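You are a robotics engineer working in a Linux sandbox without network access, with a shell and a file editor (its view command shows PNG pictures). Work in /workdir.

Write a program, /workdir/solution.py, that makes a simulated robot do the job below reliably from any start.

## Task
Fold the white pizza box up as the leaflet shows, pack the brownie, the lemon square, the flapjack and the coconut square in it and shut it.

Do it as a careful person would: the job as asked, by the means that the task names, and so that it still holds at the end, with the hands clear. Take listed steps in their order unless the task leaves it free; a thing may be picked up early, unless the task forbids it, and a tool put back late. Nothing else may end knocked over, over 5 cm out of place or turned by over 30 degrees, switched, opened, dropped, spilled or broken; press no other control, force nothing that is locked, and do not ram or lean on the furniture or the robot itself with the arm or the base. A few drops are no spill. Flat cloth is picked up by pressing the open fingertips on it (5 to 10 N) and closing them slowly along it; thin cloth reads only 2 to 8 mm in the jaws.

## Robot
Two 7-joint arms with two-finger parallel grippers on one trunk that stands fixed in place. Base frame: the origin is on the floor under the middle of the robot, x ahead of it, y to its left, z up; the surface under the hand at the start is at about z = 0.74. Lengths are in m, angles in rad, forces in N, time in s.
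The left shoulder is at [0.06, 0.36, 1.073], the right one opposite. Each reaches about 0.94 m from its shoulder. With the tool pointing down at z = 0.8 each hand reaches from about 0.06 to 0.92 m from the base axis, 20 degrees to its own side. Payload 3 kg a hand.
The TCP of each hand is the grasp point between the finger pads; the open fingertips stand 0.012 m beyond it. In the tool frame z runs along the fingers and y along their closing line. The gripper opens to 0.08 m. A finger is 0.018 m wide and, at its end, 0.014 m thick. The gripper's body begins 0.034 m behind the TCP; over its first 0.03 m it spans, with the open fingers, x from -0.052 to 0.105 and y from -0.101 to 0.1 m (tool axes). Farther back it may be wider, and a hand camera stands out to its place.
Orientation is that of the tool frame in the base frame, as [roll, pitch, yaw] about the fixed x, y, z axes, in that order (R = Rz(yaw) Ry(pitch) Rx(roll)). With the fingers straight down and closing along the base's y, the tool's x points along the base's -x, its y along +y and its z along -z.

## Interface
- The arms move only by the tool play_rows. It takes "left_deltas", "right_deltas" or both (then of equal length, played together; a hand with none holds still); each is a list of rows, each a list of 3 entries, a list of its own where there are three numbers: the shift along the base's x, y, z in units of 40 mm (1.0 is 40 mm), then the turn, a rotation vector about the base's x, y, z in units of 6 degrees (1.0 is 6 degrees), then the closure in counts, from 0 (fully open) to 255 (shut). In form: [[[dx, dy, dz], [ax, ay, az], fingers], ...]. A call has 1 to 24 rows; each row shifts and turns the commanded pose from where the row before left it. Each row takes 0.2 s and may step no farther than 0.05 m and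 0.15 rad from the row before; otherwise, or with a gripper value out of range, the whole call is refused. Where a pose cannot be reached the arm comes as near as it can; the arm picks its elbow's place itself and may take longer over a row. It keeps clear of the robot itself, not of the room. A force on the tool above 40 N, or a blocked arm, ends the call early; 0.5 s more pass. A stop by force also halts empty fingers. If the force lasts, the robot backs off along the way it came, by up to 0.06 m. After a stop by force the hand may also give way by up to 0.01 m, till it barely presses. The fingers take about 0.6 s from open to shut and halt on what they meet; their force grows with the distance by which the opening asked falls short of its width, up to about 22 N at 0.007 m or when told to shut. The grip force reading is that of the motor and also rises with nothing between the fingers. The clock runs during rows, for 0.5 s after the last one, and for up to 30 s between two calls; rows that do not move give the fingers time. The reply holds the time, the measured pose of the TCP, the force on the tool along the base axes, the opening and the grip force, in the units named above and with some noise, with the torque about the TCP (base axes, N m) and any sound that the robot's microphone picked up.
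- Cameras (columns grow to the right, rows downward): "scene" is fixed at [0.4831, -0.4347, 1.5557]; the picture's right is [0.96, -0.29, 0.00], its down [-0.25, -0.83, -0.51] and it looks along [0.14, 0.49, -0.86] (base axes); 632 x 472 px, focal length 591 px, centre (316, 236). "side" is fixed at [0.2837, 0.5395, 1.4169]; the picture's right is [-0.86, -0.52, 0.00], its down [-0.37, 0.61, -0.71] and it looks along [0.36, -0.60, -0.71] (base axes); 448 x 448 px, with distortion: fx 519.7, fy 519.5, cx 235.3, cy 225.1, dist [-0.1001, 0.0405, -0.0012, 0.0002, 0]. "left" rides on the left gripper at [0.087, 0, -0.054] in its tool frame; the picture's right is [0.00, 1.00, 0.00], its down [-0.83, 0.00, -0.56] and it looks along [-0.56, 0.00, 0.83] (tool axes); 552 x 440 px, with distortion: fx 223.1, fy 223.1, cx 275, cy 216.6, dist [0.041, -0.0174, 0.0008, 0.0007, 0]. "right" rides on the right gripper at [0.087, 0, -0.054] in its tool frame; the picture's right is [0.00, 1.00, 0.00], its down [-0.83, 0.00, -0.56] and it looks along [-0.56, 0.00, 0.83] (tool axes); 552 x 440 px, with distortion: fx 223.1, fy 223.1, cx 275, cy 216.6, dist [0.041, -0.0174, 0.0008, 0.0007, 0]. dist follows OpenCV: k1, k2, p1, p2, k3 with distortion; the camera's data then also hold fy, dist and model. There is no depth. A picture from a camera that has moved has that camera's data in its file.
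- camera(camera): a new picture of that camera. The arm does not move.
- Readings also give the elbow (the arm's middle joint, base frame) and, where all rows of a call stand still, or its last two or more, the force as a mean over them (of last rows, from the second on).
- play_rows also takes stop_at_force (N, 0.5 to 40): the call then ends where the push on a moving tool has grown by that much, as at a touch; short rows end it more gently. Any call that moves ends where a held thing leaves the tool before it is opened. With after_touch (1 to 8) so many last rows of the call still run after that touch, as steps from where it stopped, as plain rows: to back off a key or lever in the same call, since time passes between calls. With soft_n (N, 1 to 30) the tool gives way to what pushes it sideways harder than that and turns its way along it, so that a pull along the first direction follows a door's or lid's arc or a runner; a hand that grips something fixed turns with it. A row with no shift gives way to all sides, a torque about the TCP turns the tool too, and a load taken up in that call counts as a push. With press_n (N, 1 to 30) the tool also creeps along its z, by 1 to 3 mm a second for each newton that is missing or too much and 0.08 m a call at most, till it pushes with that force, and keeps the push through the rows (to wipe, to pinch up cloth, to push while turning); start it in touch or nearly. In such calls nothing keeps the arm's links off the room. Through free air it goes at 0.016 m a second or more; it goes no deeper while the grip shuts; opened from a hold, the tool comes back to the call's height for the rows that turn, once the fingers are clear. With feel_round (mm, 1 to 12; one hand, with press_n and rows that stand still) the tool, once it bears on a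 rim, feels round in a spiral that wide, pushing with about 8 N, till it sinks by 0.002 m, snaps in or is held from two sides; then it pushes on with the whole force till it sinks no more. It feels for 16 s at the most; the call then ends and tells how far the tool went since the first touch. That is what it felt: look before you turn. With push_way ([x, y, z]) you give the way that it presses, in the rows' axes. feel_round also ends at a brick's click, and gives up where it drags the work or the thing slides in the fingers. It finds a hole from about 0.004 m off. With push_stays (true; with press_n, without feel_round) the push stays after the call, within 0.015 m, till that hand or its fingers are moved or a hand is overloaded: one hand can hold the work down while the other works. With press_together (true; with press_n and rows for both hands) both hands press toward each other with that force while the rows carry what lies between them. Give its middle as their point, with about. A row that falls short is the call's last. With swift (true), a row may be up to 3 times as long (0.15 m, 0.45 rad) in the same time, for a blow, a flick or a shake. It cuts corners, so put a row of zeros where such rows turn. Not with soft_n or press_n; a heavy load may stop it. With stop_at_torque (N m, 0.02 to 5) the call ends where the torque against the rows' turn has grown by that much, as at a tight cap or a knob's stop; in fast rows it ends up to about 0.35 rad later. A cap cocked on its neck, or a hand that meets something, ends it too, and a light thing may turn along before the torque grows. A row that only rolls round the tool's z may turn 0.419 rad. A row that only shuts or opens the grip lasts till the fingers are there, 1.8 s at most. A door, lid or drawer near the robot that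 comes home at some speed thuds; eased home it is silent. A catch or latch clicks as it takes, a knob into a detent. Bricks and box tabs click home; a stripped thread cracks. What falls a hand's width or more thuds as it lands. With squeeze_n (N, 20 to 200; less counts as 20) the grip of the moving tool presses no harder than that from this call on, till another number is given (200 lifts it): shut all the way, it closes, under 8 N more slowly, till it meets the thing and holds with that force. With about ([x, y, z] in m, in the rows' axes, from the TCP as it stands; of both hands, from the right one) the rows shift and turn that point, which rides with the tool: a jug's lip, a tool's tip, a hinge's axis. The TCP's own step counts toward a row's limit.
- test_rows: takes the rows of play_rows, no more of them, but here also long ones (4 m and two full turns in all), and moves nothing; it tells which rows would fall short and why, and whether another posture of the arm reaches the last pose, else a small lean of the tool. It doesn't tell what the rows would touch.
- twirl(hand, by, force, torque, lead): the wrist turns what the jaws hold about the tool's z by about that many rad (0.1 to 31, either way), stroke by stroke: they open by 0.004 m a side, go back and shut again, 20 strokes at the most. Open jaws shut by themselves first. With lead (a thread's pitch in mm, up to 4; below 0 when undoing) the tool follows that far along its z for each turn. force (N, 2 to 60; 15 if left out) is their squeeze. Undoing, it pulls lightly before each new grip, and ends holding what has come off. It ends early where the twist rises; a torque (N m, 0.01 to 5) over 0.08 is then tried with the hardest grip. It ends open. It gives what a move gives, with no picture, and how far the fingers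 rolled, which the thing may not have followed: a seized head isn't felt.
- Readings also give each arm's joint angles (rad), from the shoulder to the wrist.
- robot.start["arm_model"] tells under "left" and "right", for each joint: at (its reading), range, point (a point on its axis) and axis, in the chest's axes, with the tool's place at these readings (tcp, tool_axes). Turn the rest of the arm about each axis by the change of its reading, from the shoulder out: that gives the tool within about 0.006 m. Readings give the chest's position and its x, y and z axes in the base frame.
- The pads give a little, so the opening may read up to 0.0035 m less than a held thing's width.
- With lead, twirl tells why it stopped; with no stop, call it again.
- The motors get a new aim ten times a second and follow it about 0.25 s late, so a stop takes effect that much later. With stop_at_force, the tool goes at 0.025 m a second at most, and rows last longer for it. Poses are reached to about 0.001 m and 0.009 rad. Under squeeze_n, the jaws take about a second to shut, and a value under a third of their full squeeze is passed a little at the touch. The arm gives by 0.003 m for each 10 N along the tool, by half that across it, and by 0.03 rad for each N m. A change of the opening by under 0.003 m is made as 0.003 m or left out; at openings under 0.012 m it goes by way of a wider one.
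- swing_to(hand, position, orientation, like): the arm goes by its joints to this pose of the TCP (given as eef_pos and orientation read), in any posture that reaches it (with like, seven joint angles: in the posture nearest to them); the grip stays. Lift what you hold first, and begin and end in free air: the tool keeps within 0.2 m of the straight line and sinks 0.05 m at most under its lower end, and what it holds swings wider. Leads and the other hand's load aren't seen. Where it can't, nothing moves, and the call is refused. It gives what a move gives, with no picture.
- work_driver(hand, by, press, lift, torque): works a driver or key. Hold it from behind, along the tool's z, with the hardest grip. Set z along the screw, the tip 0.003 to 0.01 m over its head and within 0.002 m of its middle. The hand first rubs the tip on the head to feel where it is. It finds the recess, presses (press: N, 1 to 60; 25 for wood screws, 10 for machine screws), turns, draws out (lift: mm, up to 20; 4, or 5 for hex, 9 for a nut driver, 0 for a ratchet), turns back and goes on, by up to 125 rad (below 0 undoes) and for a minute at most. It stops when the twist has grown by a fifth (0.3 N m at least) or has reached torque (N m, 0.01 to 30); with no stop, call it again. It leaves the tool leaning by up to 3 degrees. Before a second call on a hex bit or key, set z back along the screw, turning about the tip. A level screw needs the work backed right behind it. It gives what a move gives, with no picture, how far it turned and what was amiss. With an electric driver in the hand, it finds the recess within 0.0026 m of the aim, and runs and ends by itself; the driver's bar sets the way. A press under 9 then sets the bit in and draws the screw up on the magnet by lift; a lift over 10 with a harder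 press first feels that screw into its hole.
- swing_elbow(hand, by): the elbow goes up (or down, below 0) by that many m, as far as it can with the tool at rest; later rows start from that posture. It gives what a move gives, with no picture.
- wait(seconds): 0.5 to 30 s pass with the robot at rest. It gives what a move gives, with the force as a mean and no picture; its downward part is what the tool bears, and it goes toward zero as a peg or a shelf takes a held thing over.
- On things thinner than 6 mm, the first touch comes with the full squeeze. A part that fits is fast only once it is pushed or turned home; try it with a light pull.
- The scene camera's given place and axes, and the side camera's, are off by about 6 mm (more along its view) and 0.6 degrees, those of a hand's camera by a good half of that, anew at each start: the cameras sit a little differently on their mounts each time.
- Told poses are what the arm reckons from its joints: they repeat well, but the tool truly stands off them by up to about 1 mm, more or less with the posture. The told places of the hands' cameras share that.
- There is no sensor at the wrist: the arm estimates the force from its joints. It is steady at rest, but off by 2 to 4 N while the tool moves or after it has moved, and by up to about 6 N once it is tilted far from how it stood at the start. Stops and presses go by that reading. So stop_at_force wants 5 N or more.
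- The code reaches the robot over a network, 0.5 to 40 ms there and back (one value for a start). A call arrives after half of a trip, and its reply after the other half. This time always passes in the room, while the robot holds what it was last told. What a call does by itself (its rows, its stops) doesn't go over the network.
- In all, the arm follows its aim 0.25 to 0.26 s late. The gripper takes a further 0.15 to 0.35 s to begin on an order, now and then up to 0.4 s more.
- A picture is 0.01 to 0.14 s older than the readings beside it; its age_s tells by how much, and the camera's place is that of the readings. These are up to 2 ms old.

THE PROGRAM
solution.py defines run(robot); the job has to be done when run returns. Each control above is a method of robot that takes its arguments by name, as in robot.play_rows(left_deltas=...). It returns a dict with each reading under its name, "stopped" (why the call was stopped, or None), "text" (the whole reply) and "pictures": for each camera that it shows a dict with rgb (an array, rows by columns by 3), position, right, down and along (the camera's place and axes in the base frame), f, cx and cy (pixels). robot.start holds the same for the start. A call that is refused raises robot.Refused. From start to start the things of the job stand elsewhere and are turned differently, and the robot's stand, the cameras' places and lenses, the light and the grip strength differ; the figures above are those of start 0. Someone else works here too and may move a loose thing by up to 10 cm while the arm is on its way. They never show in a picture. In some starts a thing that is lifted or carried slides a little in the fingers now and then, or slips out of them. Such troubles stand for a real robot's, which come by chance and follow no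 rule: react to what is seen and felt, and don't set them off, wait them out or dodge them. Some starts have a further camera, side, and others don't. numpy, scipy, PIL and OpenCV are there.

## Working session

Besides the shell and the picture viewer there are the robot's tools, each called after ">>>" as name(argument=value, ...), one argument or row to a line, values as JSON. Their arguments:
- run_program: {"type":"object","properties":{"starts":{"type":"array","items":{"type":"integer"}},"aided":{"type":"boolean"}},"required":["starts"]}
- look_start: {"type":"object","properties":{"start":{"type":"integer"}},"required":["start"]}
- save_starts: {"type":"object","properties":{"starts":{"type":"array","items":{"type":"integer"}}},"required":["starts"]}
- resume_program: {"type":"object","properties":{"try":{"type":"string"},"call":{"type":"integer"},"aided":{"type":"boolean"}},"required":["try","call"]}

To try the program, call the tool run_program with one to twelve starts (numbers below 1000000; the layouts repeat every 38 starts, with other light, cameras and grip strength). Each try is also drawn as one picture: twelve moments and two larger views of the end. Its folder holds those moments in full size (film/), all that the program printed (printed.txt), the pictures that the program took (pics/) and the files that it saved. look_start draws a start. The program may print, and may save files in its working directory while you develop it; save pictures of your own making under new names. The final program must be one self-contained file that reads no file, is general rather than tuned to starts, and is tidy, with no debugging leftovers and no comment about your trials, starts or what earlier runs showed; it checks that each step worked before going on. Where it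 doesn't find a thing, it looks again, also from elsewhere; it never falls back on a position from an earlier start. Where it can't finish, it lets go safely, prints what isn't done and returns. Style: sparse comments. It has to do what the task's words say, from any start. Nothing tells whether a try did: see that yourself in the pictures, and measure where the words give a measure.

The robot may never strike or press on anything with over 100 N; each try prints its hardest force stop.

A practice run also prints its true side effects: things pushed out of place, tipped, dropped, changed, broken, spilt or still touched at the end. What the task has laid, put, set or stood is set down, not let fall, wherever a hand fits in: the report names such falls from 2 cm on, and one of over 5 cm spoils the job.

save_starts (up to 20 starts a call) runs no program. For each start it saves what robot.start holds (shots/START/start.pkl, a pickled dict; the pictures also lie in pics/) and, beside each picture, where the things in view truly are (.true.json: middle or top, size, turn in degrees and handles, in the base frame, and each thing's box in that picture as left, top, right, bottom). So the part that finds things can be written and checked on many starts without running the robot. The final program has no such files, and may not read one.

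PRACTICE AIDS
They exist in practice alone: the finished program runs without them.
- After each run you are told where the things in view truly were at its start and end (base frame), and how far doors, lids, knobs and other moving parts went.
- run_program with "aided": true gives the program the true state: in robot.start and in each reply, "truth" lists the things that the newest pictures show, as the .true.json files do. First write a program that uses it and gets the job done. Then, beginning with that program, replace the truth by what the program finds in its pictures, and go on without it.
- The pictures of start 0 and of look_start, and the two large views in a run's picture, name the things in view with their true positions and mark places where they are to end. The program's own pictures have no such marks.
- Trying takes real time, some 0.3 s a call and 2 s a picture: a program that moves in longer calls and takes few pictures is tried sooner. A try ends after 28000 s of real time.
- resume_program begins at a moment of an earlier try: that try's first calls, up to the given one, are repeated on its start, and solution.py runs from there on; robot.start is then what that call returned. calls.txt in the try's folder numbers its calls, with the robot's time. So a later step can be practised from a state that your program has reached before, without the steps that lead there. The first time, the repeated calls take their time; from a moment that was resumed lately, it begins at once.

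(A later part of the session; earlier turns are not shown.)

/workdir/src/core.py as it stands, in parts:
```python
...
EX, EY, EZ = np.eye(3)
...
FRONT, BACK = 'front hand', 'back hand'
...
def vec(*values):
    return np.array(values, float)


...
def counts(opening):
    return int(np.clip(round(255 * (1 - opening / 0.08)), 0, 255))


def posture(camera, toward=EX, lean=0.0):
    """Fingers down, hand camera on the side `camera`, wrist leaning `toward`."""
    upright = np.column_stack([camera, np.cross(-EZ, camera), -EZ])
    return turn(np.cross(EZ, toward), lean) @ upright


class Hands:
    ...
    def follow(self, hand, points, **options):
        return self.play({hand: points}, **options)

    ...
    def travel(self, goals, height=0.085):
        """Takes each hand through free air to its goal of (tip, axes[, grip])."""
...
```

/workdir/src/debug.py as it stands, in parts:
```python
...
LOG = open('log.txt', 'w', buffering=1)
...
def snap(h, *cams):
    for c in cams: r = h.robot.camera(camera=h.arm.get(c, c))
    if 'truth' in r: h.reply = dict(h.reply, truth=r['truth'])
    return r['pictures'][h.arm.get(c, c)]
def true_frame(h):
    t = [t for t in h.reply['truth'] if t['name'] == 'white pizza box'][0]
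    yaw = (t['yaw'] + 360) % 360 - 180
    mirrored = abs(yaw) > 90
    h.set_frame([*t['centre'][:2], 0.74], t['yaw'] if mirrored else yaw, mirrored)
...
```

View /workdir/pics/v.png

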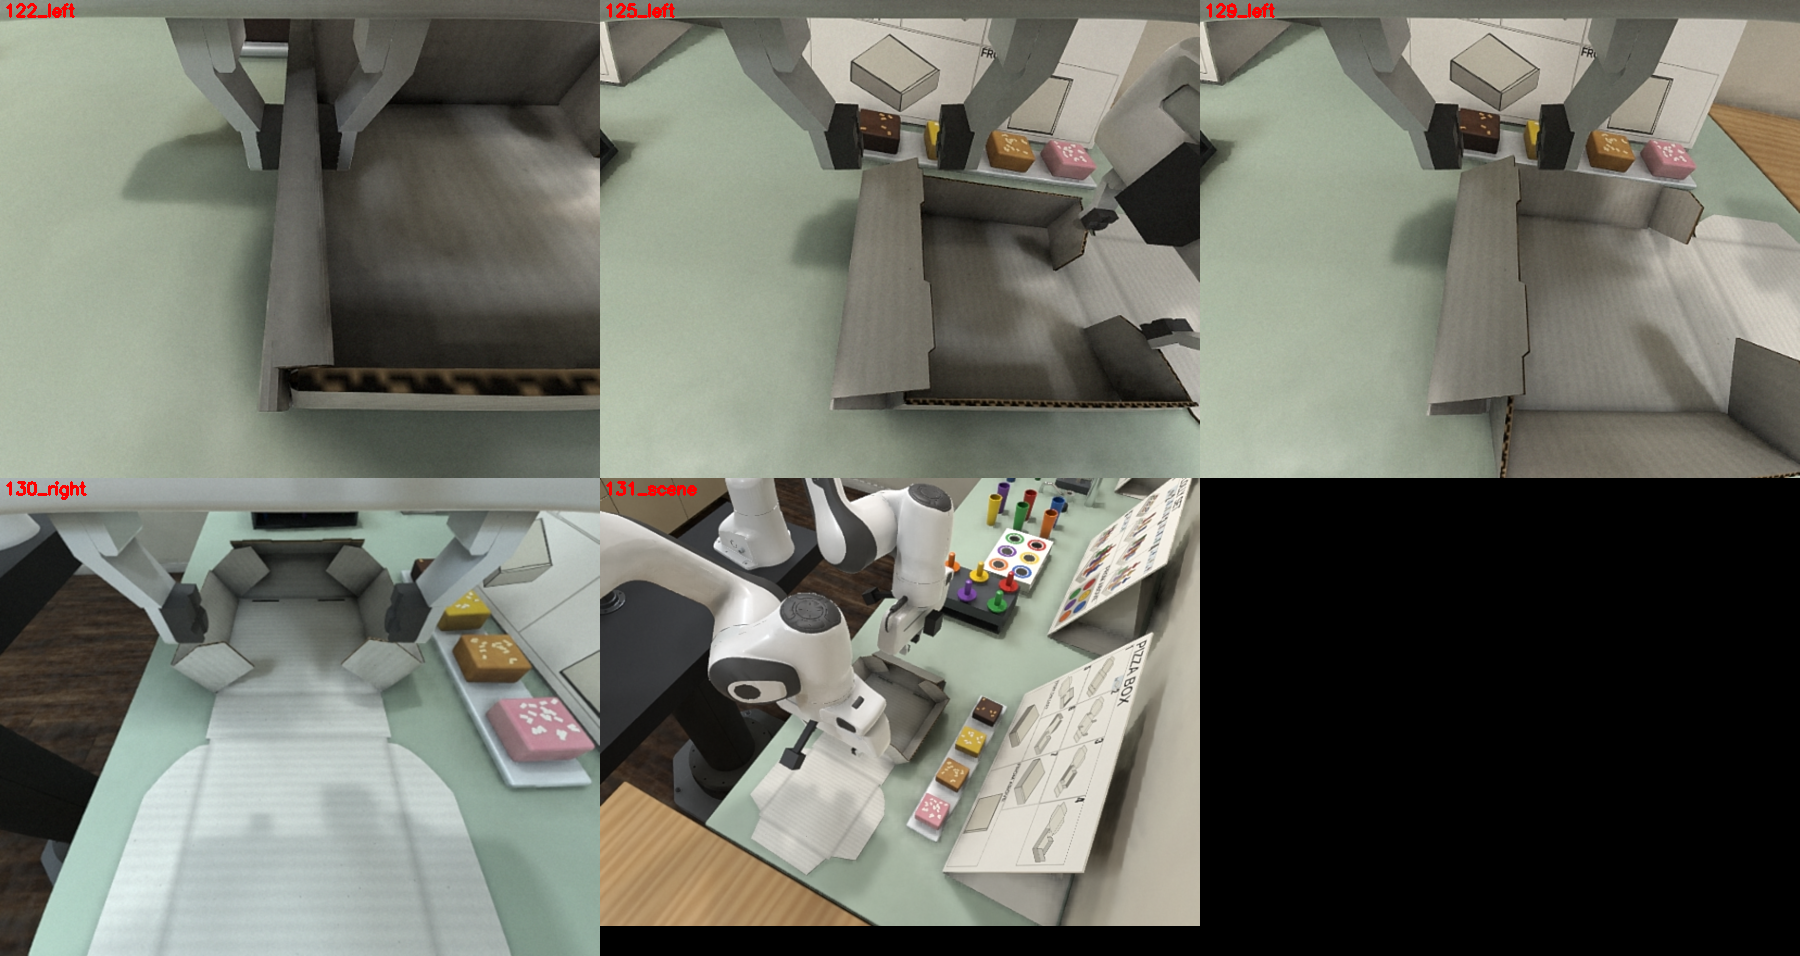

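```bash
cd /workdir && cat src/core.py && cat src/debug.py
```

```text
import re

import cv2
import numpy as np
from scipy import ndimage, optimize
from scipy.spatial.transform import Rotation

# The work frame has its origin on the table under the middle of the box's floor,
# X away from the robot, Y toward the box's front wall and Z up.
EX, EY, EZ = np.eye(3)
CARD = 0.003
TIP = 0.012
FINGER = 0.014
GIVE = 0.00055
FRONT, BACK = 'front hand', 'back hand'
SHUT, OPEN = 255, 0


class Trouble(Exception):
    """A step that could not be done."""


def vec(*values):
    return np.array(values, float)


def cos(degrees):
    return np.cos(np.radians(degrees))


def sin(degrees):
    return np.sin(np.radians(degrees))


def turn(axis, degrees):
    return Rotation.from_rotvec(np.asarray(axis) * np.radians(degrees)).as_matrix()


def counts(opening):
    return int(np.clip(round(255 * (1 - opening / 0.08)), 0, 255))


def posture(camera, toward=EX, lean=0.0):
    """Fingers down, hand camera on the side `camera`, wrist leaning `toward`."""
    upright = np.column_stack([camera, np.cross(-EZ, camera), -EZ])
    return turn(np.cross(EZ, toward), lean) @ upright


class Hands:
    """Moves the midpoint between the fingertips, in the work frame."""

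    batch = 24

    def __init__(self, robot):
        self.robot = robot
        self.reply = robot.start
        self.aims = {arm: self.measured(arm) for arm in ('left', 'right')}
        self.grips = {arm: counts(self.reply[arm + '_opening']) for arm in self.aims}
        self.set_frame(np.zeros(3), 0.0, False)

    def set_frame(self, origin, yaw, mirrored):
        self.origin, self.yaw, self.mirrored = np.array(origin, float), yaw, mirrored
        self.flip = np.diag([1.0, -1.0 if mirrored else 1.0, 1.0])
        self.axes = turn(EZ, yaw) @ self.flip
        self.arm = dict(zip((FRONT, BACK), ('right', 'left') if mirrored else ('left', 'right')))

    def measured(self, arm):
        return (np.array(self.reply[arm + '_eef_pos']),
                Rotation.from_euler('xyz', self.reply[arm + '_orientation']).as_matrix())

    def to_work(self, tcp, axes):
        return self.axes.T @ (tcp + TIP * axes[:, 2] - self.origin), self.axes.T @ axes @ self.flip

    def to_base(self, tip, axes):
        axes = self.axes @ axes @ self.flip
        return self.origin + self.axes @ tip - TIP * axes[:, 2], axes

    def aim(self, hand):
        return self.to_work(*self.aims[self.arm[hand]])

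    def at(self, hand):
        return self.to_work(*self.measured(self.arm[hand]))

    def force(self, hand):
        return self.axes.T @ np.array(self.reply[self.arm[hand] + '_force'])

    def read(self, hand, what):
        return self.reply[self.arm[hand] + '_' + what]

    def track(self, hand, points, step):
        """Base-frame (tcp, axes, grip) for each row through points of (tip[, axes[, grip]])."""
        tip, axes = self.aim(hand)
        grip, rows = self.grips[self.arm[hand]], []
        for point in points:
            new_tip, new_axes, new_grip = (*point, None, None)[:3]
            new_axes = axes if new_axes is None else new_axes
            grip = grip if new_grip is None else new_grip
            spin = Rotation.from_matrix(new_axes @ axes.T).as_rotvec()
            angle = np.linalg.norm(spin)
            count = max(1, int(np.ceil(max(np.linalg.norm(new_tip - tip) / step, angle / 0.145) - 1e-6)))
            for part in np.arange(1, count + 1) / count:
                between = Rotation.from_rotvec(spin * part).as_matrix() @ axes
                rows.append((*self.to_base(tip + (new_tip - tip) * part, between), grip))
            tip, axes = new_tip, new_axes
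        return rows

    def deltas(self, arm, rows):
        tcp, axes = self.aims[arm]
        out = []
        for new_tcp, new_axes, grip in rows:
            spin = Rotation.from_matrix(new_axes @ axes.T).as_rotvec(degrees=True)
            out.append([((new_tcp - tcp) / 0.04).tolist(), (spin / 6).tolist(), int(grip)])
            tcp, axes = new_tcp, new_axes
        return out

    def play(self, paths, step=0.045, free=False, carrying=False, **options):
        """Plays a path for each hand; tells whether a touch ended it."""
        tracks = {self.arm[hand]: self.track(hand, points, step) for hand, points in paths.items()}
        length = max(map(len, tracks.values()))
        for rows in tracks.values():
            rows += rows[-1:] * (length - len(rows))
        first = 0
        while first < length:
            parts = {arm: rows[first:first + self.batch] for arm, rows in tracks.items()}
            self.reply = self.robot.play_rows(
                **{arm + '_deltas': self.deltas(arm, rows) for arm, rows in parts.items()}, **options)
            stopped = self.reply['stopped']
            for arm, rows in parts.items():
                self.update_aim(arm, rows, stopped, free)
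            self.log(paths)
            if not stopped:
                first += self.batch
            elif 'as was asked' in stopped:
                return True
            elif 'left the tool' in stopped and not carrying:
                first += int(re.search(r'row (\d+)', stopped).group(1))
            else:
                raise Trouble(stopped)
        return False

    def update_aim(self, arm, rows, stopped, free):
        tcp, axes = self.measured(arm)
        row = re.search(r'row (\d+)', stopped or '')
        goal, goal_axes, self.grips[arm] = rows[min(int(row.group(1)), len(rows)) - 1 if row else -1]
        if stopped and 'as was asked' in stopped:
            way = goal - self.aims[arm][0]
            self.aims[arm] = goal + way * ((tcp - goal) @ way) / max(way @ way, 1e-12), goal_axes
        elif stopped or np.linalg.norm(tcp - goal) > 0.02:
            self.aims[arm] = tcp, axes
        elif free:
            # In free air the reading corrects what stops have left of error in the aim.
            share = 1.0 if np.linalg.norm(tcp - goal) > 0.0012 else 0.5
            slip = Rotation.from_matrix(axes @ goal_axes.T).as_rotvec()
            self.aims[arm] = goal + share * (tcp - goal), Rotation.from_rotvec(slip / 2).as_matrix() @ goal_axes
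        else:
            self.aims[arm] = goal, goal_axes

    def log(self, paths):
        pass

    def follow(self, hand, points, **options):
        return self.play({hand: points}, **options)

    def shift(self, hand, by, grip=None, **options):
        return self.follow(hand, [(self.aim(hand)[0] + by, None, grip)], **options)

    def touch(self, hand, by, force=5.0, step=0.002):
        return self.shift(hand, by, step=max(step, np.linalg.norm(by) / 23), stop_at_force=force)

    def press(self, hand, force):
        """Presses down, and goes on pressing till the hand is moved."""
        height = self.at(hand)[0][2]
        self.follow(hand, [(self.aim(hand)[0],)] * 3, press_n=force, push_way=[0, 0, -1], push_stays=True)
        tcp, axes = self.measured(self.arm[hand])
        self.aims[self.arm[hand]] = tcp - GIVE * force * EZ, self.aims[self.arm[hand]][1]
        if self.force(hand)[2] < force / 2 or self.at(hand)[0][2] < height - 0.009:
            raise Trouble(f'the {hand} finds nothing firm to press on')

    def route(self, hand, tip, axes, grip=None, height=0.085):
        """Up, across at `height`, and down to the pose."""
        here = self.aim(hand)[0]
        points = [(vec(*here[:2], height),)] if here[2] < height - 0.003 else []
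        points.append((vec(*tip[:2], max(height, tip[2])), axes, grip))
        return points + ([(tip,)] if tip[2] < height else [])

    def travel(self, goals, height=0.085):
        """Takes each hand through free air to its goal of (tip, axes[, grip])."""
        self.play({hand: self.route(hand, *goal, height=height) for hand, goal in goals.items()}, free=True)
        for limit in (0.0012, 0.004):
            off = {hand: [goal] for hand, goal in goals.items()
                   if np.linalg.norm(self.at(hand)[0] - goal[0]) > limit}
            if off and limit > 0.002:
                raise Trouble(f'the {next(iter(off))} does not reach its place')
            if off:
                self.play(off, free=True)

    def wait(self, seconds):
        self.reply = self.robot.wait(seconds=seconds)


import pickle
np.set_printoptions(precision=1, suppress=True, linewidth=200)
SHORT = {'lid flap':'flap','lid':'lid','right lid wing':'wingN','left lid wing':'wingF','right back ear':'bEN','left back ear':'bEF','right front ear':'fEN','left front ear':'fEF','inner wall':'inner','wall top':'top','front wall':'front','back wall':'back','right side':'sideN','left side':'sideF'}
LOOK = []
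DEV = {}
LOG = open('log.txt', 'w', buffering=1)
def state(s, L=None):
    out = ''
    for t in (L or s.reply).get('truth', []):
        n = t['name'].replace('white pizza box','').strip()
        if n == '': out = 'box%s %d t%d '%(np.round(s.axes.T@(np.array(t['centre'])-s.origin)*1000).astype(int), t['yaw'], t['tilt']) + out
        elif n in SHORT and abs(t['now']) > 0.5: out += '%s=%.0f '%(SHORT[n], t['now'])
    return out
def _log(s, paths):
    import inspect
    L = s.reply
    who = [f.function for f in inspect.stack()[2:8] if f.function not in ('follow','shift','travel','play','run','<module>','_run_code','_run_module_as_main','touch')][:2]
    extra = [l for l in L['text'].split('\n') if l.split(':')[0] not in L and 'joints allow a turn' not in l]
    snd = {k:v for k,v in L.items() if re.search('sound|heard|hear|short', k)}
    print(s.robot.n, '%.0fs'%L['t'], '/'.join(who), *['%s%s e%s F%s o%.1f'%(h[0].upper(), s.at(h)[0]*1000, (s.at(h)[0]-s.aim(h)[0])*1000, s.force(h), s.read(h,'opening')*1000) for h in paths], *['(%s z%.1f Fz%.0f)'%(h[0], s.at(h)[0][2]*1000, s.force(h)[2]) for h in (FRONT,BACK) if h not in paths],
          ('TOUCH' if 'as was asked' in L['stopped'] else L['stopped'][:200]) if L['stopped'] else '', extra or '', snd or '', state(s), file=LOG)
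Hands.log = _log
class Counted:
    def __init__(s, robot): s.r = robot; s.n = 0; s.start = robot.start; s.Refused = robot.Refused
    def __getattr__(s, k):
        def f(**kw):
            s.n += 1
            return getattr(s.r, k)(**kw)
        return f
def note(h, *a):
    if LOOK: snap(h, *LOOK)
    print('#', h.robot.n, *a, state(h), file=LOG)
def snap(h, *cams):
    for c in cams: r = h.robot.camera(camera=h.arm.get(c, c))
    if 'truth' in r: h.reply = dict(h.reply, truth=r['truth'])
    return r['pictures'][h.arm.get(c, c)]
def true_frame(h):
    t = [t for t in h.reply['truth'] if t['name'] == 'white pizza box'][0]
    yaw = (t['yaw'] + 360) % 360 - 180
    mirrored = abs(yaw) > 90
    h.set_frame([*t['centre'][:2], 0.74], t['yaw'] if mirrored else yaw, mirrored)
def resume(robot):
    robot = Counted(robot)
    if 'left_opening' not in robot.start: robot.start = robot.wait(seconds=0.5)
    h = Hands(robot); true_frame(h)
    for arm in h.aims:
        fz = h.reply[arm+'_force'][2]
        if fz > 7: h.aims[arm] = h.aims[arm][0]-GIVE*fz*EZ, h.aims[arm][1]
    return h
def guarded(f):
    def run(robot):
        import traceback
        h = resume(robot)
        try: f(h)
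        except Exception: print(traceback.format_exc(), file=LOG); print(traceback.format_exc().split('\n')[-2])
        note(h, 'end')
    return run
```

```bash
cd /workdir && cat src/fold.py && cat dev/mk.sh dev/log.sh dev/last.py dev/ortho.py && ls && tail -40 solution.py
```

```text
class Panel:
    """A panel by a point of its crease, its direction when flat and its length."""

    def __init__(self, x, y, out, length):
        self.crease, self.out, self.length = vec(x, y, CARD / 2), out, length

    def way(self, angle):
        return cos(angle) * self.out + sin(angle) * EZ

    def point(self, angle, radius, off=0.0):
        """The point at `radius` from the crease and `off` outside the panel's middle plane."""
        return self.crease + radius * self.way(angle) + off * self.way(angle - 90)

    def pad_at(self, corner, lean, opening, camera):
        """The pose that has the end of the outer finger's pad at `corner`."""
        return corner - opening / 2 * self.way(-lean), posture(camera, self.out, lean), counts(opening)


def outer_side(hand):
    return EY if hand == FRONT else -EY


def above_card(hand, x, y):
    return vec(x, y, CARD + 0.008), posture(outer_side(hand)), OPEN


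def hold_down(hands, hand, force=20):
    hands.shift(hand, -0.008 * EZ)
    hands.press(hand, force)


LIFT_OPENING, LIFT_LEAN = 0.05, 4.0


def before_edge(panel, camera):
    return panel.pad_at(panel.point(0, panel.length + 0.005, -0.006), LIFT_LEAN, LIFT_OPENING, camera)


def lift_edge(hands, hand, panel, camera, top, push=0.0055):
    """Folds a flat panel up to the angle `top` with a finger pressed on its free edge."""
    def pose(angle, radius, sink):
        corner = panel.point(angle, radius, np.interp(angle, [60, 150], [0, 0.0015])) - sink * EZ
        return panel.pad_at(corner, np.interp(angle, [0, 60], [LIFT_LEAN, 15]), LIFT_OPENING, camera)

    path = [pose(0, panel.length + gap, sink) for gap, sink in
            ((0.005, -0.002), (0.005, 0.0012), (0.005, 0.0012), (0.001, 0.0012), (-push, 0.0012), (-push, 0.0012))]
    for angle in (3, 8, *np.linspace(15, top, int(top / 9))):
        path.append(pose(angle, panel.length - np.interp(angle, [30, 80, 110, 150], [push, 0.003, 0.003, 0]), 0))
    hands.follow(hand, path)


def fold_ear(hands, side, end, push=0.0055):
    hand, holder = (FRONT, BACK) if end > 0 else (BACK, FRONT)
    ear = Panel(side * (0.104 if end > 0 else 0.114), end * 0.083, end * EY, 0.0595 if end > 0 else 0.055)
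    hands.travel({hand: before_edge(ear, -EX), holder: above_card(holder, side * 0.06, -0.19 if end > 0 else 0.128)})
    hold_down(hands, holder)
    lift_edge(hands, hand, ear, -EX, 165, push)
    hands.wait(1.5)
    note(hands, 'pressed')
    hands.shift(hand, 0.07 * EZ, step=0.02)
    note(hands, 'rest')


def push_side(hands, hand, side, force, first=0.0):
    """Stands a side up by a fingertip on the cut-off corner of an ear, and keeps pressing on it."""
    wall = Panel(side * 0.0817, 0.083 * outer_side(hand)[1], side * EX, 0.0463)
    shoulder, reach, grip, ahead = (0.040, -FINGER, SHUT, 0.006) if hand == FRONT else (0.035, 0.04, OPEN, 0.001)

    def pose(angle, gap=0.0):
        corner = wall.point(angle, wall.length - 0.003, -shoulder - 0.006) + gap * wall.way(angle + 27)
        if angle > 63:
            corner[2] = wall.point(angle, wall.length, -shoulder)[2]
        if not gap:
            corner -= np.interp(angle, [0, 40, 63, 90], [0.001, 0.003, 0.005, 0.007]) * EZ
            corner -= np.interp(angle, [50, 90], [0, ahead]) * wall.out
        return corner - reach * wall.out, posture(outer_side(hand)), grip

    hands.travel({hand: pose(first, 0.007)}, height=0.09)
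    hands.follow(hand, [pose(angle) for angle in np.linspace(first, 90, int(2 + (90 - first) / 8))])
    if hands.force(hand)[2] < 4:
        raise Trouble('the side did not come up')
    hands.press(hand, force)


def raise_sides(hands):
    hands.travel({BACK: above_card(BACK, 0.0, -0.15), FRONT: (vec(0.14, 0.083, 0.09), posture(EY), SHUT)})
    hold_down(hands, BACK, 28)
    push_side(hands, FRONT, 1, 14)
    hands.wait(1.5)
    note(hands, 'far side held')
    push_side(hands, FRONT, -1, 16)
    note(hands, 'near side held')
    push_side(hands, BACK, 1, 28, 40)
    note(hands, 'sides')


def roll_pose(wall, fold, lean, opening):
    """The pose that has the back of the inner finger on the outside of the inner wall."""
    front = Panel(0.0, 0.0867, EY, 0.048)
    hinge = front.point(wall, 0.048) + 0.0066 * front.way(wall + fold / 2)
    slope = wall + fold
    edge = hinge + 0.0452 * front.way(slope) + CARD / 2 * front.way(slope - 90)
    corner = edge - 0.011 * front.way(max(slope, 90 - lean))
    return corner + (FINGER + opening / 2) * front.way(-lean), posture(-EX, EY, lean), counts(opening)


def roll_front(hands):
    inner = Panel(0.0, 0.1395, EY, 0.047)
    hands.travel({FRONT: before_edge(inner, -EX)}, height=0.09)
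    note(hands, 'released')
    lift_edge(hands, FRONT, inner, -EX, 70)
    hands.shift(FRONT, 0.04 * EY + 0.015 * EZ)
    note(hands, 'inner lifted')
    tip, axes, grip = roll_pose(0, 22, 5, 0.035)
    hands.travel({FRONT: (tip + 0.012 * EY, axes, grip)}, height=0.06)
    hands.batch = 2
    steps = [(0, 24, 5), (3, 32, 8), (10, 42, 12), (20, 52, 16), (30, 58, 20), (40, 62, 22), (50, 65, 22),
             (60, 68, 22), (70, 70, 22), (80, 73, 22), (90, 76, 22)]
    path = [roll_pose(*step, 0.035) for step in steps]
    path += [(vec(0, y, z), posture(-EX, EY, lean)) for y, z, lean in
             ((0.074, 0.049, 22), (0.074, 0.042, 18), (0.073, 0.035, 14), (0.072, 0.027, 12), (0.072, 0.019, 12))]
    hands.follow(FRONT, path)
    hands.batch = 24
    note(hands, 'rolled')
    for opening, lean in ((0.026, 9), (0.017, 5), (0.008, 2)):
        hands.follow(FRONT, [(vec(0, 0.0882 - max(opening, 0.0096) / 2, 0.019), posture(-EX, EY, lean), counts(opening))] * 3)
    note(hands, 'closed')
#!/bin/bash
# usage: mk.sh files... < run body
cd /workdir; cat src/core.py src/debug.py > solution.py
for f in "$@"; do cat src/$f.py >> solution.py; done
printf '\n\n' >> solution.py; cat >> solution.py; python3 -c "import ast;ast.parse(open('solution.py').read())"
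#!/bin/bash
# log.sh N [start] [run]
r=${3:-$(ls /workdir/runs | sort -n | tail -1 | cut -d_ -f1)}
d=$(ls -d /workdir/runs/${r}_*${2} | head -1)
tail -n ${1:-40} $d/log.txt | cut -c1-300
import sys, glob, cv2, numpy as np, os
def lastrun(k=1): return sorted(glob.glob('/workdir/runs/*'), key=lambda p:int(os.path.basename(p).split('_')[0]))[-k]
if __name__=='__main__':
    a=sys.argv[1:]
    run=lastrun() if a[0]=='-' else glob.glob('/workdir/runs/%03d_*'%int(a[0]))[0]
    fs=[f for f in sorted(glob.glob(run+'/pics/*.png')) if not os.path.basename(f).startswith('000')]
    cols=int(a[1]); sel=a[2] if len(a)>2 else ':'
    if len(a)>3 and a[3]!='-': fs=[f for f in fs if any(c in os.path.basename(f) for c in a[3].split(','))]
    fs=eval('fs[%s]'%sel) if ':' in sel else [fs[int(i)] for i in sel.split(',')]
    w=int(a[4]) if len(a)>4 else 552; h=w*440//552
    ims=[]
    for f in fs:
        im=cv2.imread(f)
        if 'left' in os.path.basename(f) or 'right' in os.path.basename(f): im=cv2.rotate(im,cv2.ROTATE_180)
        s=min(w/im.shape[1],h/im.shape[0]); im=cv2.resize(im,None,fx=s,fy=s,interpolation=cv2.INTER_AREA if s<1 else cv2.INTER_CUBIC)
        o=np.zeros((h,w,3),np.uint8); o[:im.shape[0],:im.shape[1]]=im[:h,:w]
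        cv2.putText(o,os.path.basename(f)[:-4],(4,16),0,0.55,(0,0,255),2); ims.append(o)
    while len(ims)%cols: ims.append(ims[0]*0)
    cv2.imwrite('/workdir/pics/v.png',np.vstack([np.hstack(ims[j:j+cols]) for j in range(0,len(ims),cols)]))
import pickle, numpy as np, cv2
def project(pic, P):
    P=np.asarray(P,float); d=P-pic['position']
    z=d@pic['along']; x=d@pic['right']/z; y=d@pic['down']/z
    if 'dist' in pic:
        k1,k2,p1,p2,k3=pic['dist']; r2=x*x+y*y; k=1+k1*r2+k2*r2**2+k3*r2**3
        x,y=x*k+2*p1*x*y+p2*(r2+2*x*x), y*k+p1*(r2+2*y*y)+2*p2*x*y
    return np.stack([pic['f']*x+pic['cx'],pic.get('fy',pic['f'])*y+pic['cy']],-1)
def ortho(pic,c,yaw,z,us,vs):
    a=np.radians(yaw); U,V=np.meshgrid(us,vs,indexing='ij')
    P=np.stack([c[0]+np.cos(a)*U-np.sin(a)*V,c[1]+np.sin(a)*U+np.cos(a)*V,np.full_like(U,z)],-1)
    m=project(pic,P).astype(np.float32)
    return cv2.remap(pic['rgb'],m[...,0],m[...,1],cv2.INTER_CUBIC)
if __name__=='__main__':
    pics=pickle.load(open('runs/003_start0/pics.pkl','rb'))
    s=0.00025
    us=np.arange(-0.14,0.14,s)
    out=[]
    for pic,vs in ((pics[8],np.arange(-0.2,0.16,s)),(pics[7],np.arange(0.0,0.36,s))):
        im=ortho(pic,[0.602,0.075],169,0.743,us,vs)
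        im=cv2.convertScaleAbs(im,alpha=1.8,beta=-80)[:,:,::-1].copy()
        for u in np.arange(-0.14,0.14,0.02):
            i=int(round((u-us[0])/s)); cv2.putText(im,'%d'%round(u*1000),(0,i),0,0.5,(0,0,255),1)
            for v in np.arange(-0.2,0.36,0.02):
                j=int(round((v-vs[0])/s)); cv2.circle(im,(j,i),1,(0,0,255),-1)
                if abs(u+0.14)<1e-6: cv2.putText(im,'%d'%round(v*1000),(j,15),0,0.5,(0,0,255),1)
        out.append(im)
    cv2.imwrite('pics/o1.png',out[0]); cv2.imwrite('pics/o2.png',out[1])
dev
pics
runs
shots
solution.py
src
start0
    edge = hinge + 0.0452 * front.way(slope) + CARD / 2 * front.way(slope - 90)
    corner = edge - 0.011 * front.way(max(slope, 90 - lean))
    return corner + (FINGER + opening / 2) * front.way(-lean), posture(-EX, EY, lean), counts(opening)


def roll_front(hands):
    inner = Panel(0.0, 0.1395, EY, 0.047)
    hands.travel({FRONT: before_edge(inner, -EX)}, height=0.09)
    note(hands, 'released')
    lift_edge(hands, FRONT, inner, -EX, 70)
    hands.shift(FRONT, 0.04 * EY + 0.015 * EZ)
    note(hands, 'inner lifted')
    tip, axes, grip = roll_pose(0, 22, 5, 0.035)
    hands.travel({FRONT: (tip + 0.012 * EY, axes, grip)}, height=0.06)
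    hands.batch = 2
    steps = [(0, 24, 5), (3, 32, 8), (10, 42, 12), (20, 52, 16), (30, 58, 20), (40, 62, 22), (50, 65, 22),
             (60, 68, 22), (70, 70, 22), (80, 73, 22), (90, 76, 22)]
    path = [roll_pose(*step, 0.035) for step in steps]
    path += [(vec(0, y, z), posture(-EX, EY, lean)) for y, z, lean in
             ((0.074, 0.049, 22), (0.074, 0.042, 18), (0.073, 0.035, 14), (0.072, 0.027, 12), (0.072, 0.019, 12))]
    hands.follow(FRONT, path)
    hands.batch = 24
    note(hands, 'rolled')
    for opening, lean in ((0.026, 9), (0.017, 5), (0.008, 2)):
        hands.follow(FRONT, [(vec(0, 0.0882 - max(opening, 0.0096) / 2, 0.019), posture(-EX, EY, lean), counts(opening))] * 3)
    note(hands, 'closed')


@guarded
def run(h):
    true_frame(h)
    for opening, lean in ((0.013, 4), (0.0095, 2), (0.006, 1)):
        h.follow(FRONT, [(vec(0, 0.0882 - max(opening, 0.0096) / 2, 0.019), posture(-EX, EY, lean), counts(opening))] * 4)
        print({k:v for k,v in h.reply.items() if k not in ('pictures','truth','text') and 'left' not in k and 'right' not in k and 'chest' not in k}, h.read(FRONT,'grasp_force'), file=LOG)
    snap(h,FRONT)
    h.follow(FRONT, [(vec(0, 0.0834, 0.019), posture(-EX, EY, 2), counts(.03))] * 4)
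    h.travel({FRONT:(vec(0,.1,.12),posture(-EX,EY,10))}, height=.1)
    snap(h,FRONT)
    h.travel({BACK:(vec(0,-.15,.12),posture(-EY))}, height=.1)
    snap(h,FRONT,BACK,'scene')
```

```bash
cd /workdir && dev/log.sh 30 t29 022; cat runs/022_start29/printed.txt | tail -20; python3 dev/last.py 22 3 : - 552
```

```text
1 122s  F[-0.1 81.8 19.2] e[-0.1  0.1  0.2] F[-1.9 -0.7 -1.6] o12.9 (b z46.7 Fz27)    box[0 0 1] 177 t0 inner=107 front=90 top=66 fEF=91 fEN=91 bEF=101 bEN=95 sideF=92 sideN=92 
{'stopped': None, 't': 122.3} 2.5
2 124s  F[ 0.1 83.6 19.4] e[0. 0. 0.] F[ 1.9 -1.5 -0.6] o9.2 (b z46.7 Fz27) stopped in row 4 (left hand): the held thing left the tool; the commanded pose is now the measured one   box[0 0 1] 177 t0 inner=114 front=90 top=66 fEF=90 fEN=90 bEF=101 bEN=95 sideF=92 sideN=92 
{'stopped': 'stopped in row 4 (left hand): the held thing left the tool; the commanded pose is now the measured one', 't': 123.5} 22.2
3 125s  F[ 0.  83.7 19.4] e[0.  0.3 0.4] F[-0.1 -0.9  1.6] o9.2 (b z46.7 Fz27)    box[0 0 1] 177 t0 inner=114 front=90 top=66 fEF=90 fEN=90 bEF=101 bEN=95 sideF=92 sideN=92 
{'stopped': None, 't': 124.8} 13.3
5 126s  F[-0.7 83.  18.5] e[-0.7 -0.4 -0.5] F[-1.2 -2.8 -0.1] o30.6 (b z46.7 Fz27)    box[0 0 1] 177 t0 front=89 inner=101 top=59 fEN=90 fEF=90 bEF=101 bEN=95 sideN=92 sideF=92 
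6 127s  F[ -0.2 100.  120. ] e[-0.1 -0.  -0. ] F[-0.1 -1.1  0.1] o30.1 (b z46.5 Fz28)    box[0 0 1] 177 t0 bEF=103 bEN=96 inner=62 top=37 front=51 sideF=92 fEF=90 fEN=90 sideN=92 
8 129s  B[  -3.2 -151.2  119.6] e[-0. -0.  0.] F[-1.6  1.  -0.9] o80.0 (f z119.8 Fz-1)    box[-2  1  1] 177 t0 inner=60 top=36 front=50 fEF=90 fEN=90 bEN=91 bEF=94 
9 130s  B[  -0.3 -150.   121. ] e[-0.2  0.   0.5] F[-0.3  0.1  0.2] o80.0 (f z119.9 Fz-2)    box[-2  1  1] 177 t0 inner=60 top=36 front=50 fEF=90 fEN=90 bEF=94 bEN=91 
# 12 end box[-2  1  1] 177 t0 inner=60 top=36 front=50 fEF=90 fEN=90 bEF=94 bEN=91 
```

View /workdir/pics/v.png

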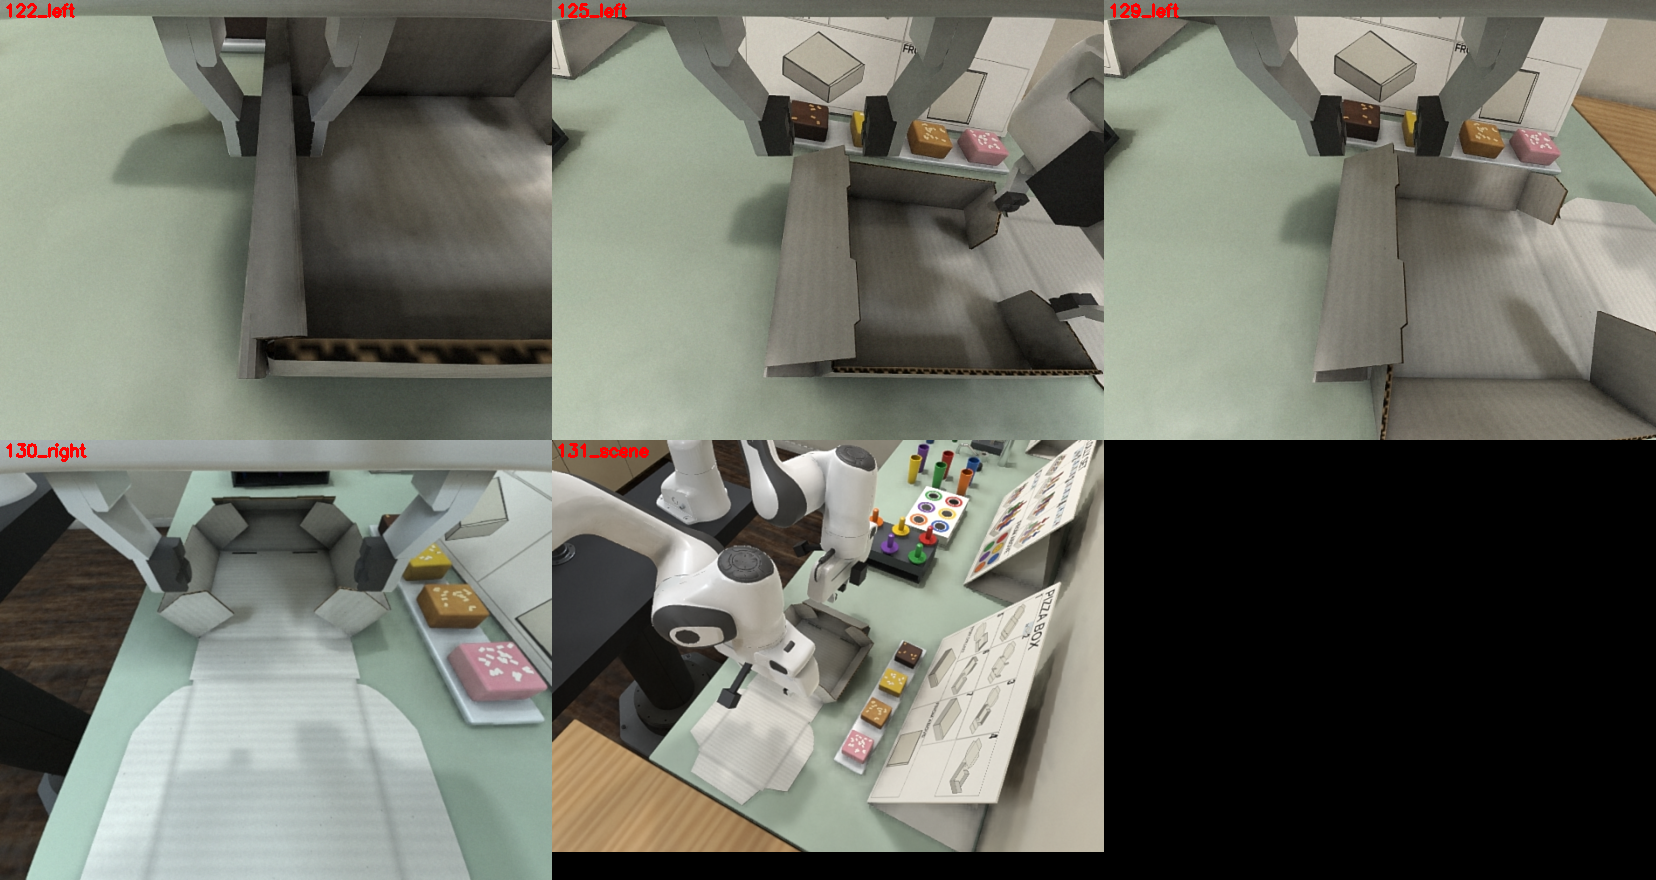

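```bash
cd /workdir && dev/mk.sh fold <<'EOF'
@guarded
def run(h):
    true_frame(h)
    for z in (0.017,0.015,0.013,0.011,0.009,0.007,0.005):
        h.follow(FRONT, [(vec(0, 0.0834, z), posture(-EX, EY, 1), counts(.006))] * 2)
        print([l for l in h.reply['text'].split('\n') if not re.match('left|right|chest|t:|truth',l)], file=LOG)
    snap(h,FRONT)
    h.follow(FRONT, [(vec(0, 0.0834, 0.008), posture(-EX, EY, 1), counts(.03))] * 4)
    h.travel({FRONT:(vec(0,.1,.12),posture(-EX,EY,10))}, height=.1)
    snap(h,FRONT)
    h.travel({BACK:(vec(0,-.15,.12),posture(-EY))}, height=.1)
    snap(h,FRONT,BACK,'scene')
EOF
```

```text
(no output)
```

>>> resume_program(
  try="022_start29",
  call=96,
  aided=true,
)

```text
start 29: the program ran to its end; ended at 137 s after 16 calls; force stops 0; side effects: none; picture: runs/023_start29/film.png
truly, at the start (base frame, m): white pizza box middle [0.607, 0.027, 0.741], turned 179.0 degrees; brownie middle [0.798, 0.124, 0.759], turned -93.0 degrees; white pizza box inside top [0.607, 0.026, 0.743], turned 179.0 degrees; lemon square middle [0.795, 0.042, 0.759], turned -90.0 degrees; flapjack middle [0.793, -0.04, 0.759], turned -95.0 degrees; coconut square middle [0.79, -0.121, 0.759], turned -91.0 degrees; white pizza box lid middle [0.602, -0.189, 0.741], turned to 0.0 degrees (shut 90.0, open 0.0); blue lolly stick middle [0.563, 0.377, 0.797], turned -90.0 degrees; white pizza box lid flap middle [0.6, -0.29, 0.741], turned to 0.0 degrees (shut 90.0, open 0.0); purple lolly stick middle [0.638, 0.377, 0.797], turned -90.0 degrees; white pizza box left lid wing middle [0.698, -0.194, 0.741], turned to 0.0 degrees (shut 90.0, open 0.0); white pizza box right lid wing middle [0.506, -0.19, 0.741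], turned to 0.0 degrees (shut 90.0, open 0.0); green lolly stick middle [0.713, 0.377, 0.797], turned -90.0 degrees; white pizza box back wall middle [0.604, -0.083, 0.741], turned to -0.0 degrees (shut 90.0, open 0.0); orange lolly stick middle [0.563, 0.453, 0.797], turned -90.0 degrees; yellow lolly stick middle [0.638, 0.453, 0.797], turned -90.0 degrees
truly, at the end (base frame, m): white pizza box middle [0.609, 0.027, 0.741], turned 177.0 degrees; brownie middle [0.798, 0.124, 0.759], turned -93.0 degrees; white pizza box inside top [0.609, 0.025, 0.743], turned 177.0 degrees; lemon square middle [0.795, 0.042, 0.759], turned -90.0 degrees; flapjack middle [0.793, -0.04, 0.759], turned -95.0 degrees; coconut square middle [0.79, -0.121, 0.759], turned -91.0 degrees; white pizza box inner wall middle [0.614, 0.125, 0.798], turned to 62.5 degrees (shut 90.0, open 0.0); white pizza box wall top middle [0.615, 0.145, 0.781], turned to 34.8 degrees (shut 90.0, open 0.0); white pizza box front wall middle [0.614, 0.129, 0.76], turned to 49.2 degrees (shut 90.0, open 0.0); white pizza box left front ear middle [0.684, 0.106, 0.778], turned to 89.8 degrees (shut 90.0, open 0.0); white pizza box right front ear middle [0.542, 0.113, 0.778], turned to 90.2 degrees (shut 90.0, open 0.0); white pizza box back wall middle [0.603, -0.084, 0.742], turned to 0.1 degrees (shut 90.0, open 0.0); white pizza box left back ear middle [0.677, -0.059, 0.777], turned to 93.7 degrees (shut 90.0, open 0.0); white pizza box right back ear middle [0.531, -0.052, 0.777], turned to 91.3 degrees (shut 90.0, open 0.0); white pizza box lid middle [0.597, -0.189, 0.742], turned to -0.1 degrees (shut 90.0, open 0.0); white pizza box left lid wing middle [0.693, -0.198, 0.742], turned to 0.3 degrees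 (shut 90.0, open 0.0)
truly, parts that move: white pizza box lid turns from 90 (shut) to 0 (open) degrees: 0 at the start, -0.5 to 0 on the way, -0.1 at the end; white pizza box lid flap turns from 90 (shut) to 0 (open) degrees: 0 at the start, 0 to 0 on the way, 0 at the end; white pizza box left lid wing turns from 90 (shut) to 0 (open) degrees: 0 at the start, 0 to 0.3 on the way, 0.3 at the end; white pizza box right lid wing turns from 90 (shut) to 0 (open) degrees: 0 at the start, 0 to 0.3 on the way, 0.3 at the end; white pizza box back wall turns from 90 (shut) to 0 (open) degrees: -0 at the start, -0 to 0.5 on the way, 0.1 at the end; white pizza box inner wall turns from 90 (shut) to 0 (open) degrees: 100.2 at the start, 62.5 to 113.8 on the way, 62.5 at the end; white pizza box front wall turns from 90 (shut) to 0 (open) degrees: 90.3 at the start, 49.2 to 90.3 on the way, 49.2 at the end; white pizza box wall top turns from 90 (shut) to 0 (open) degrees: 66.2 at the start, 34.8 to 66.2 on the way, 34.8 at the end
```

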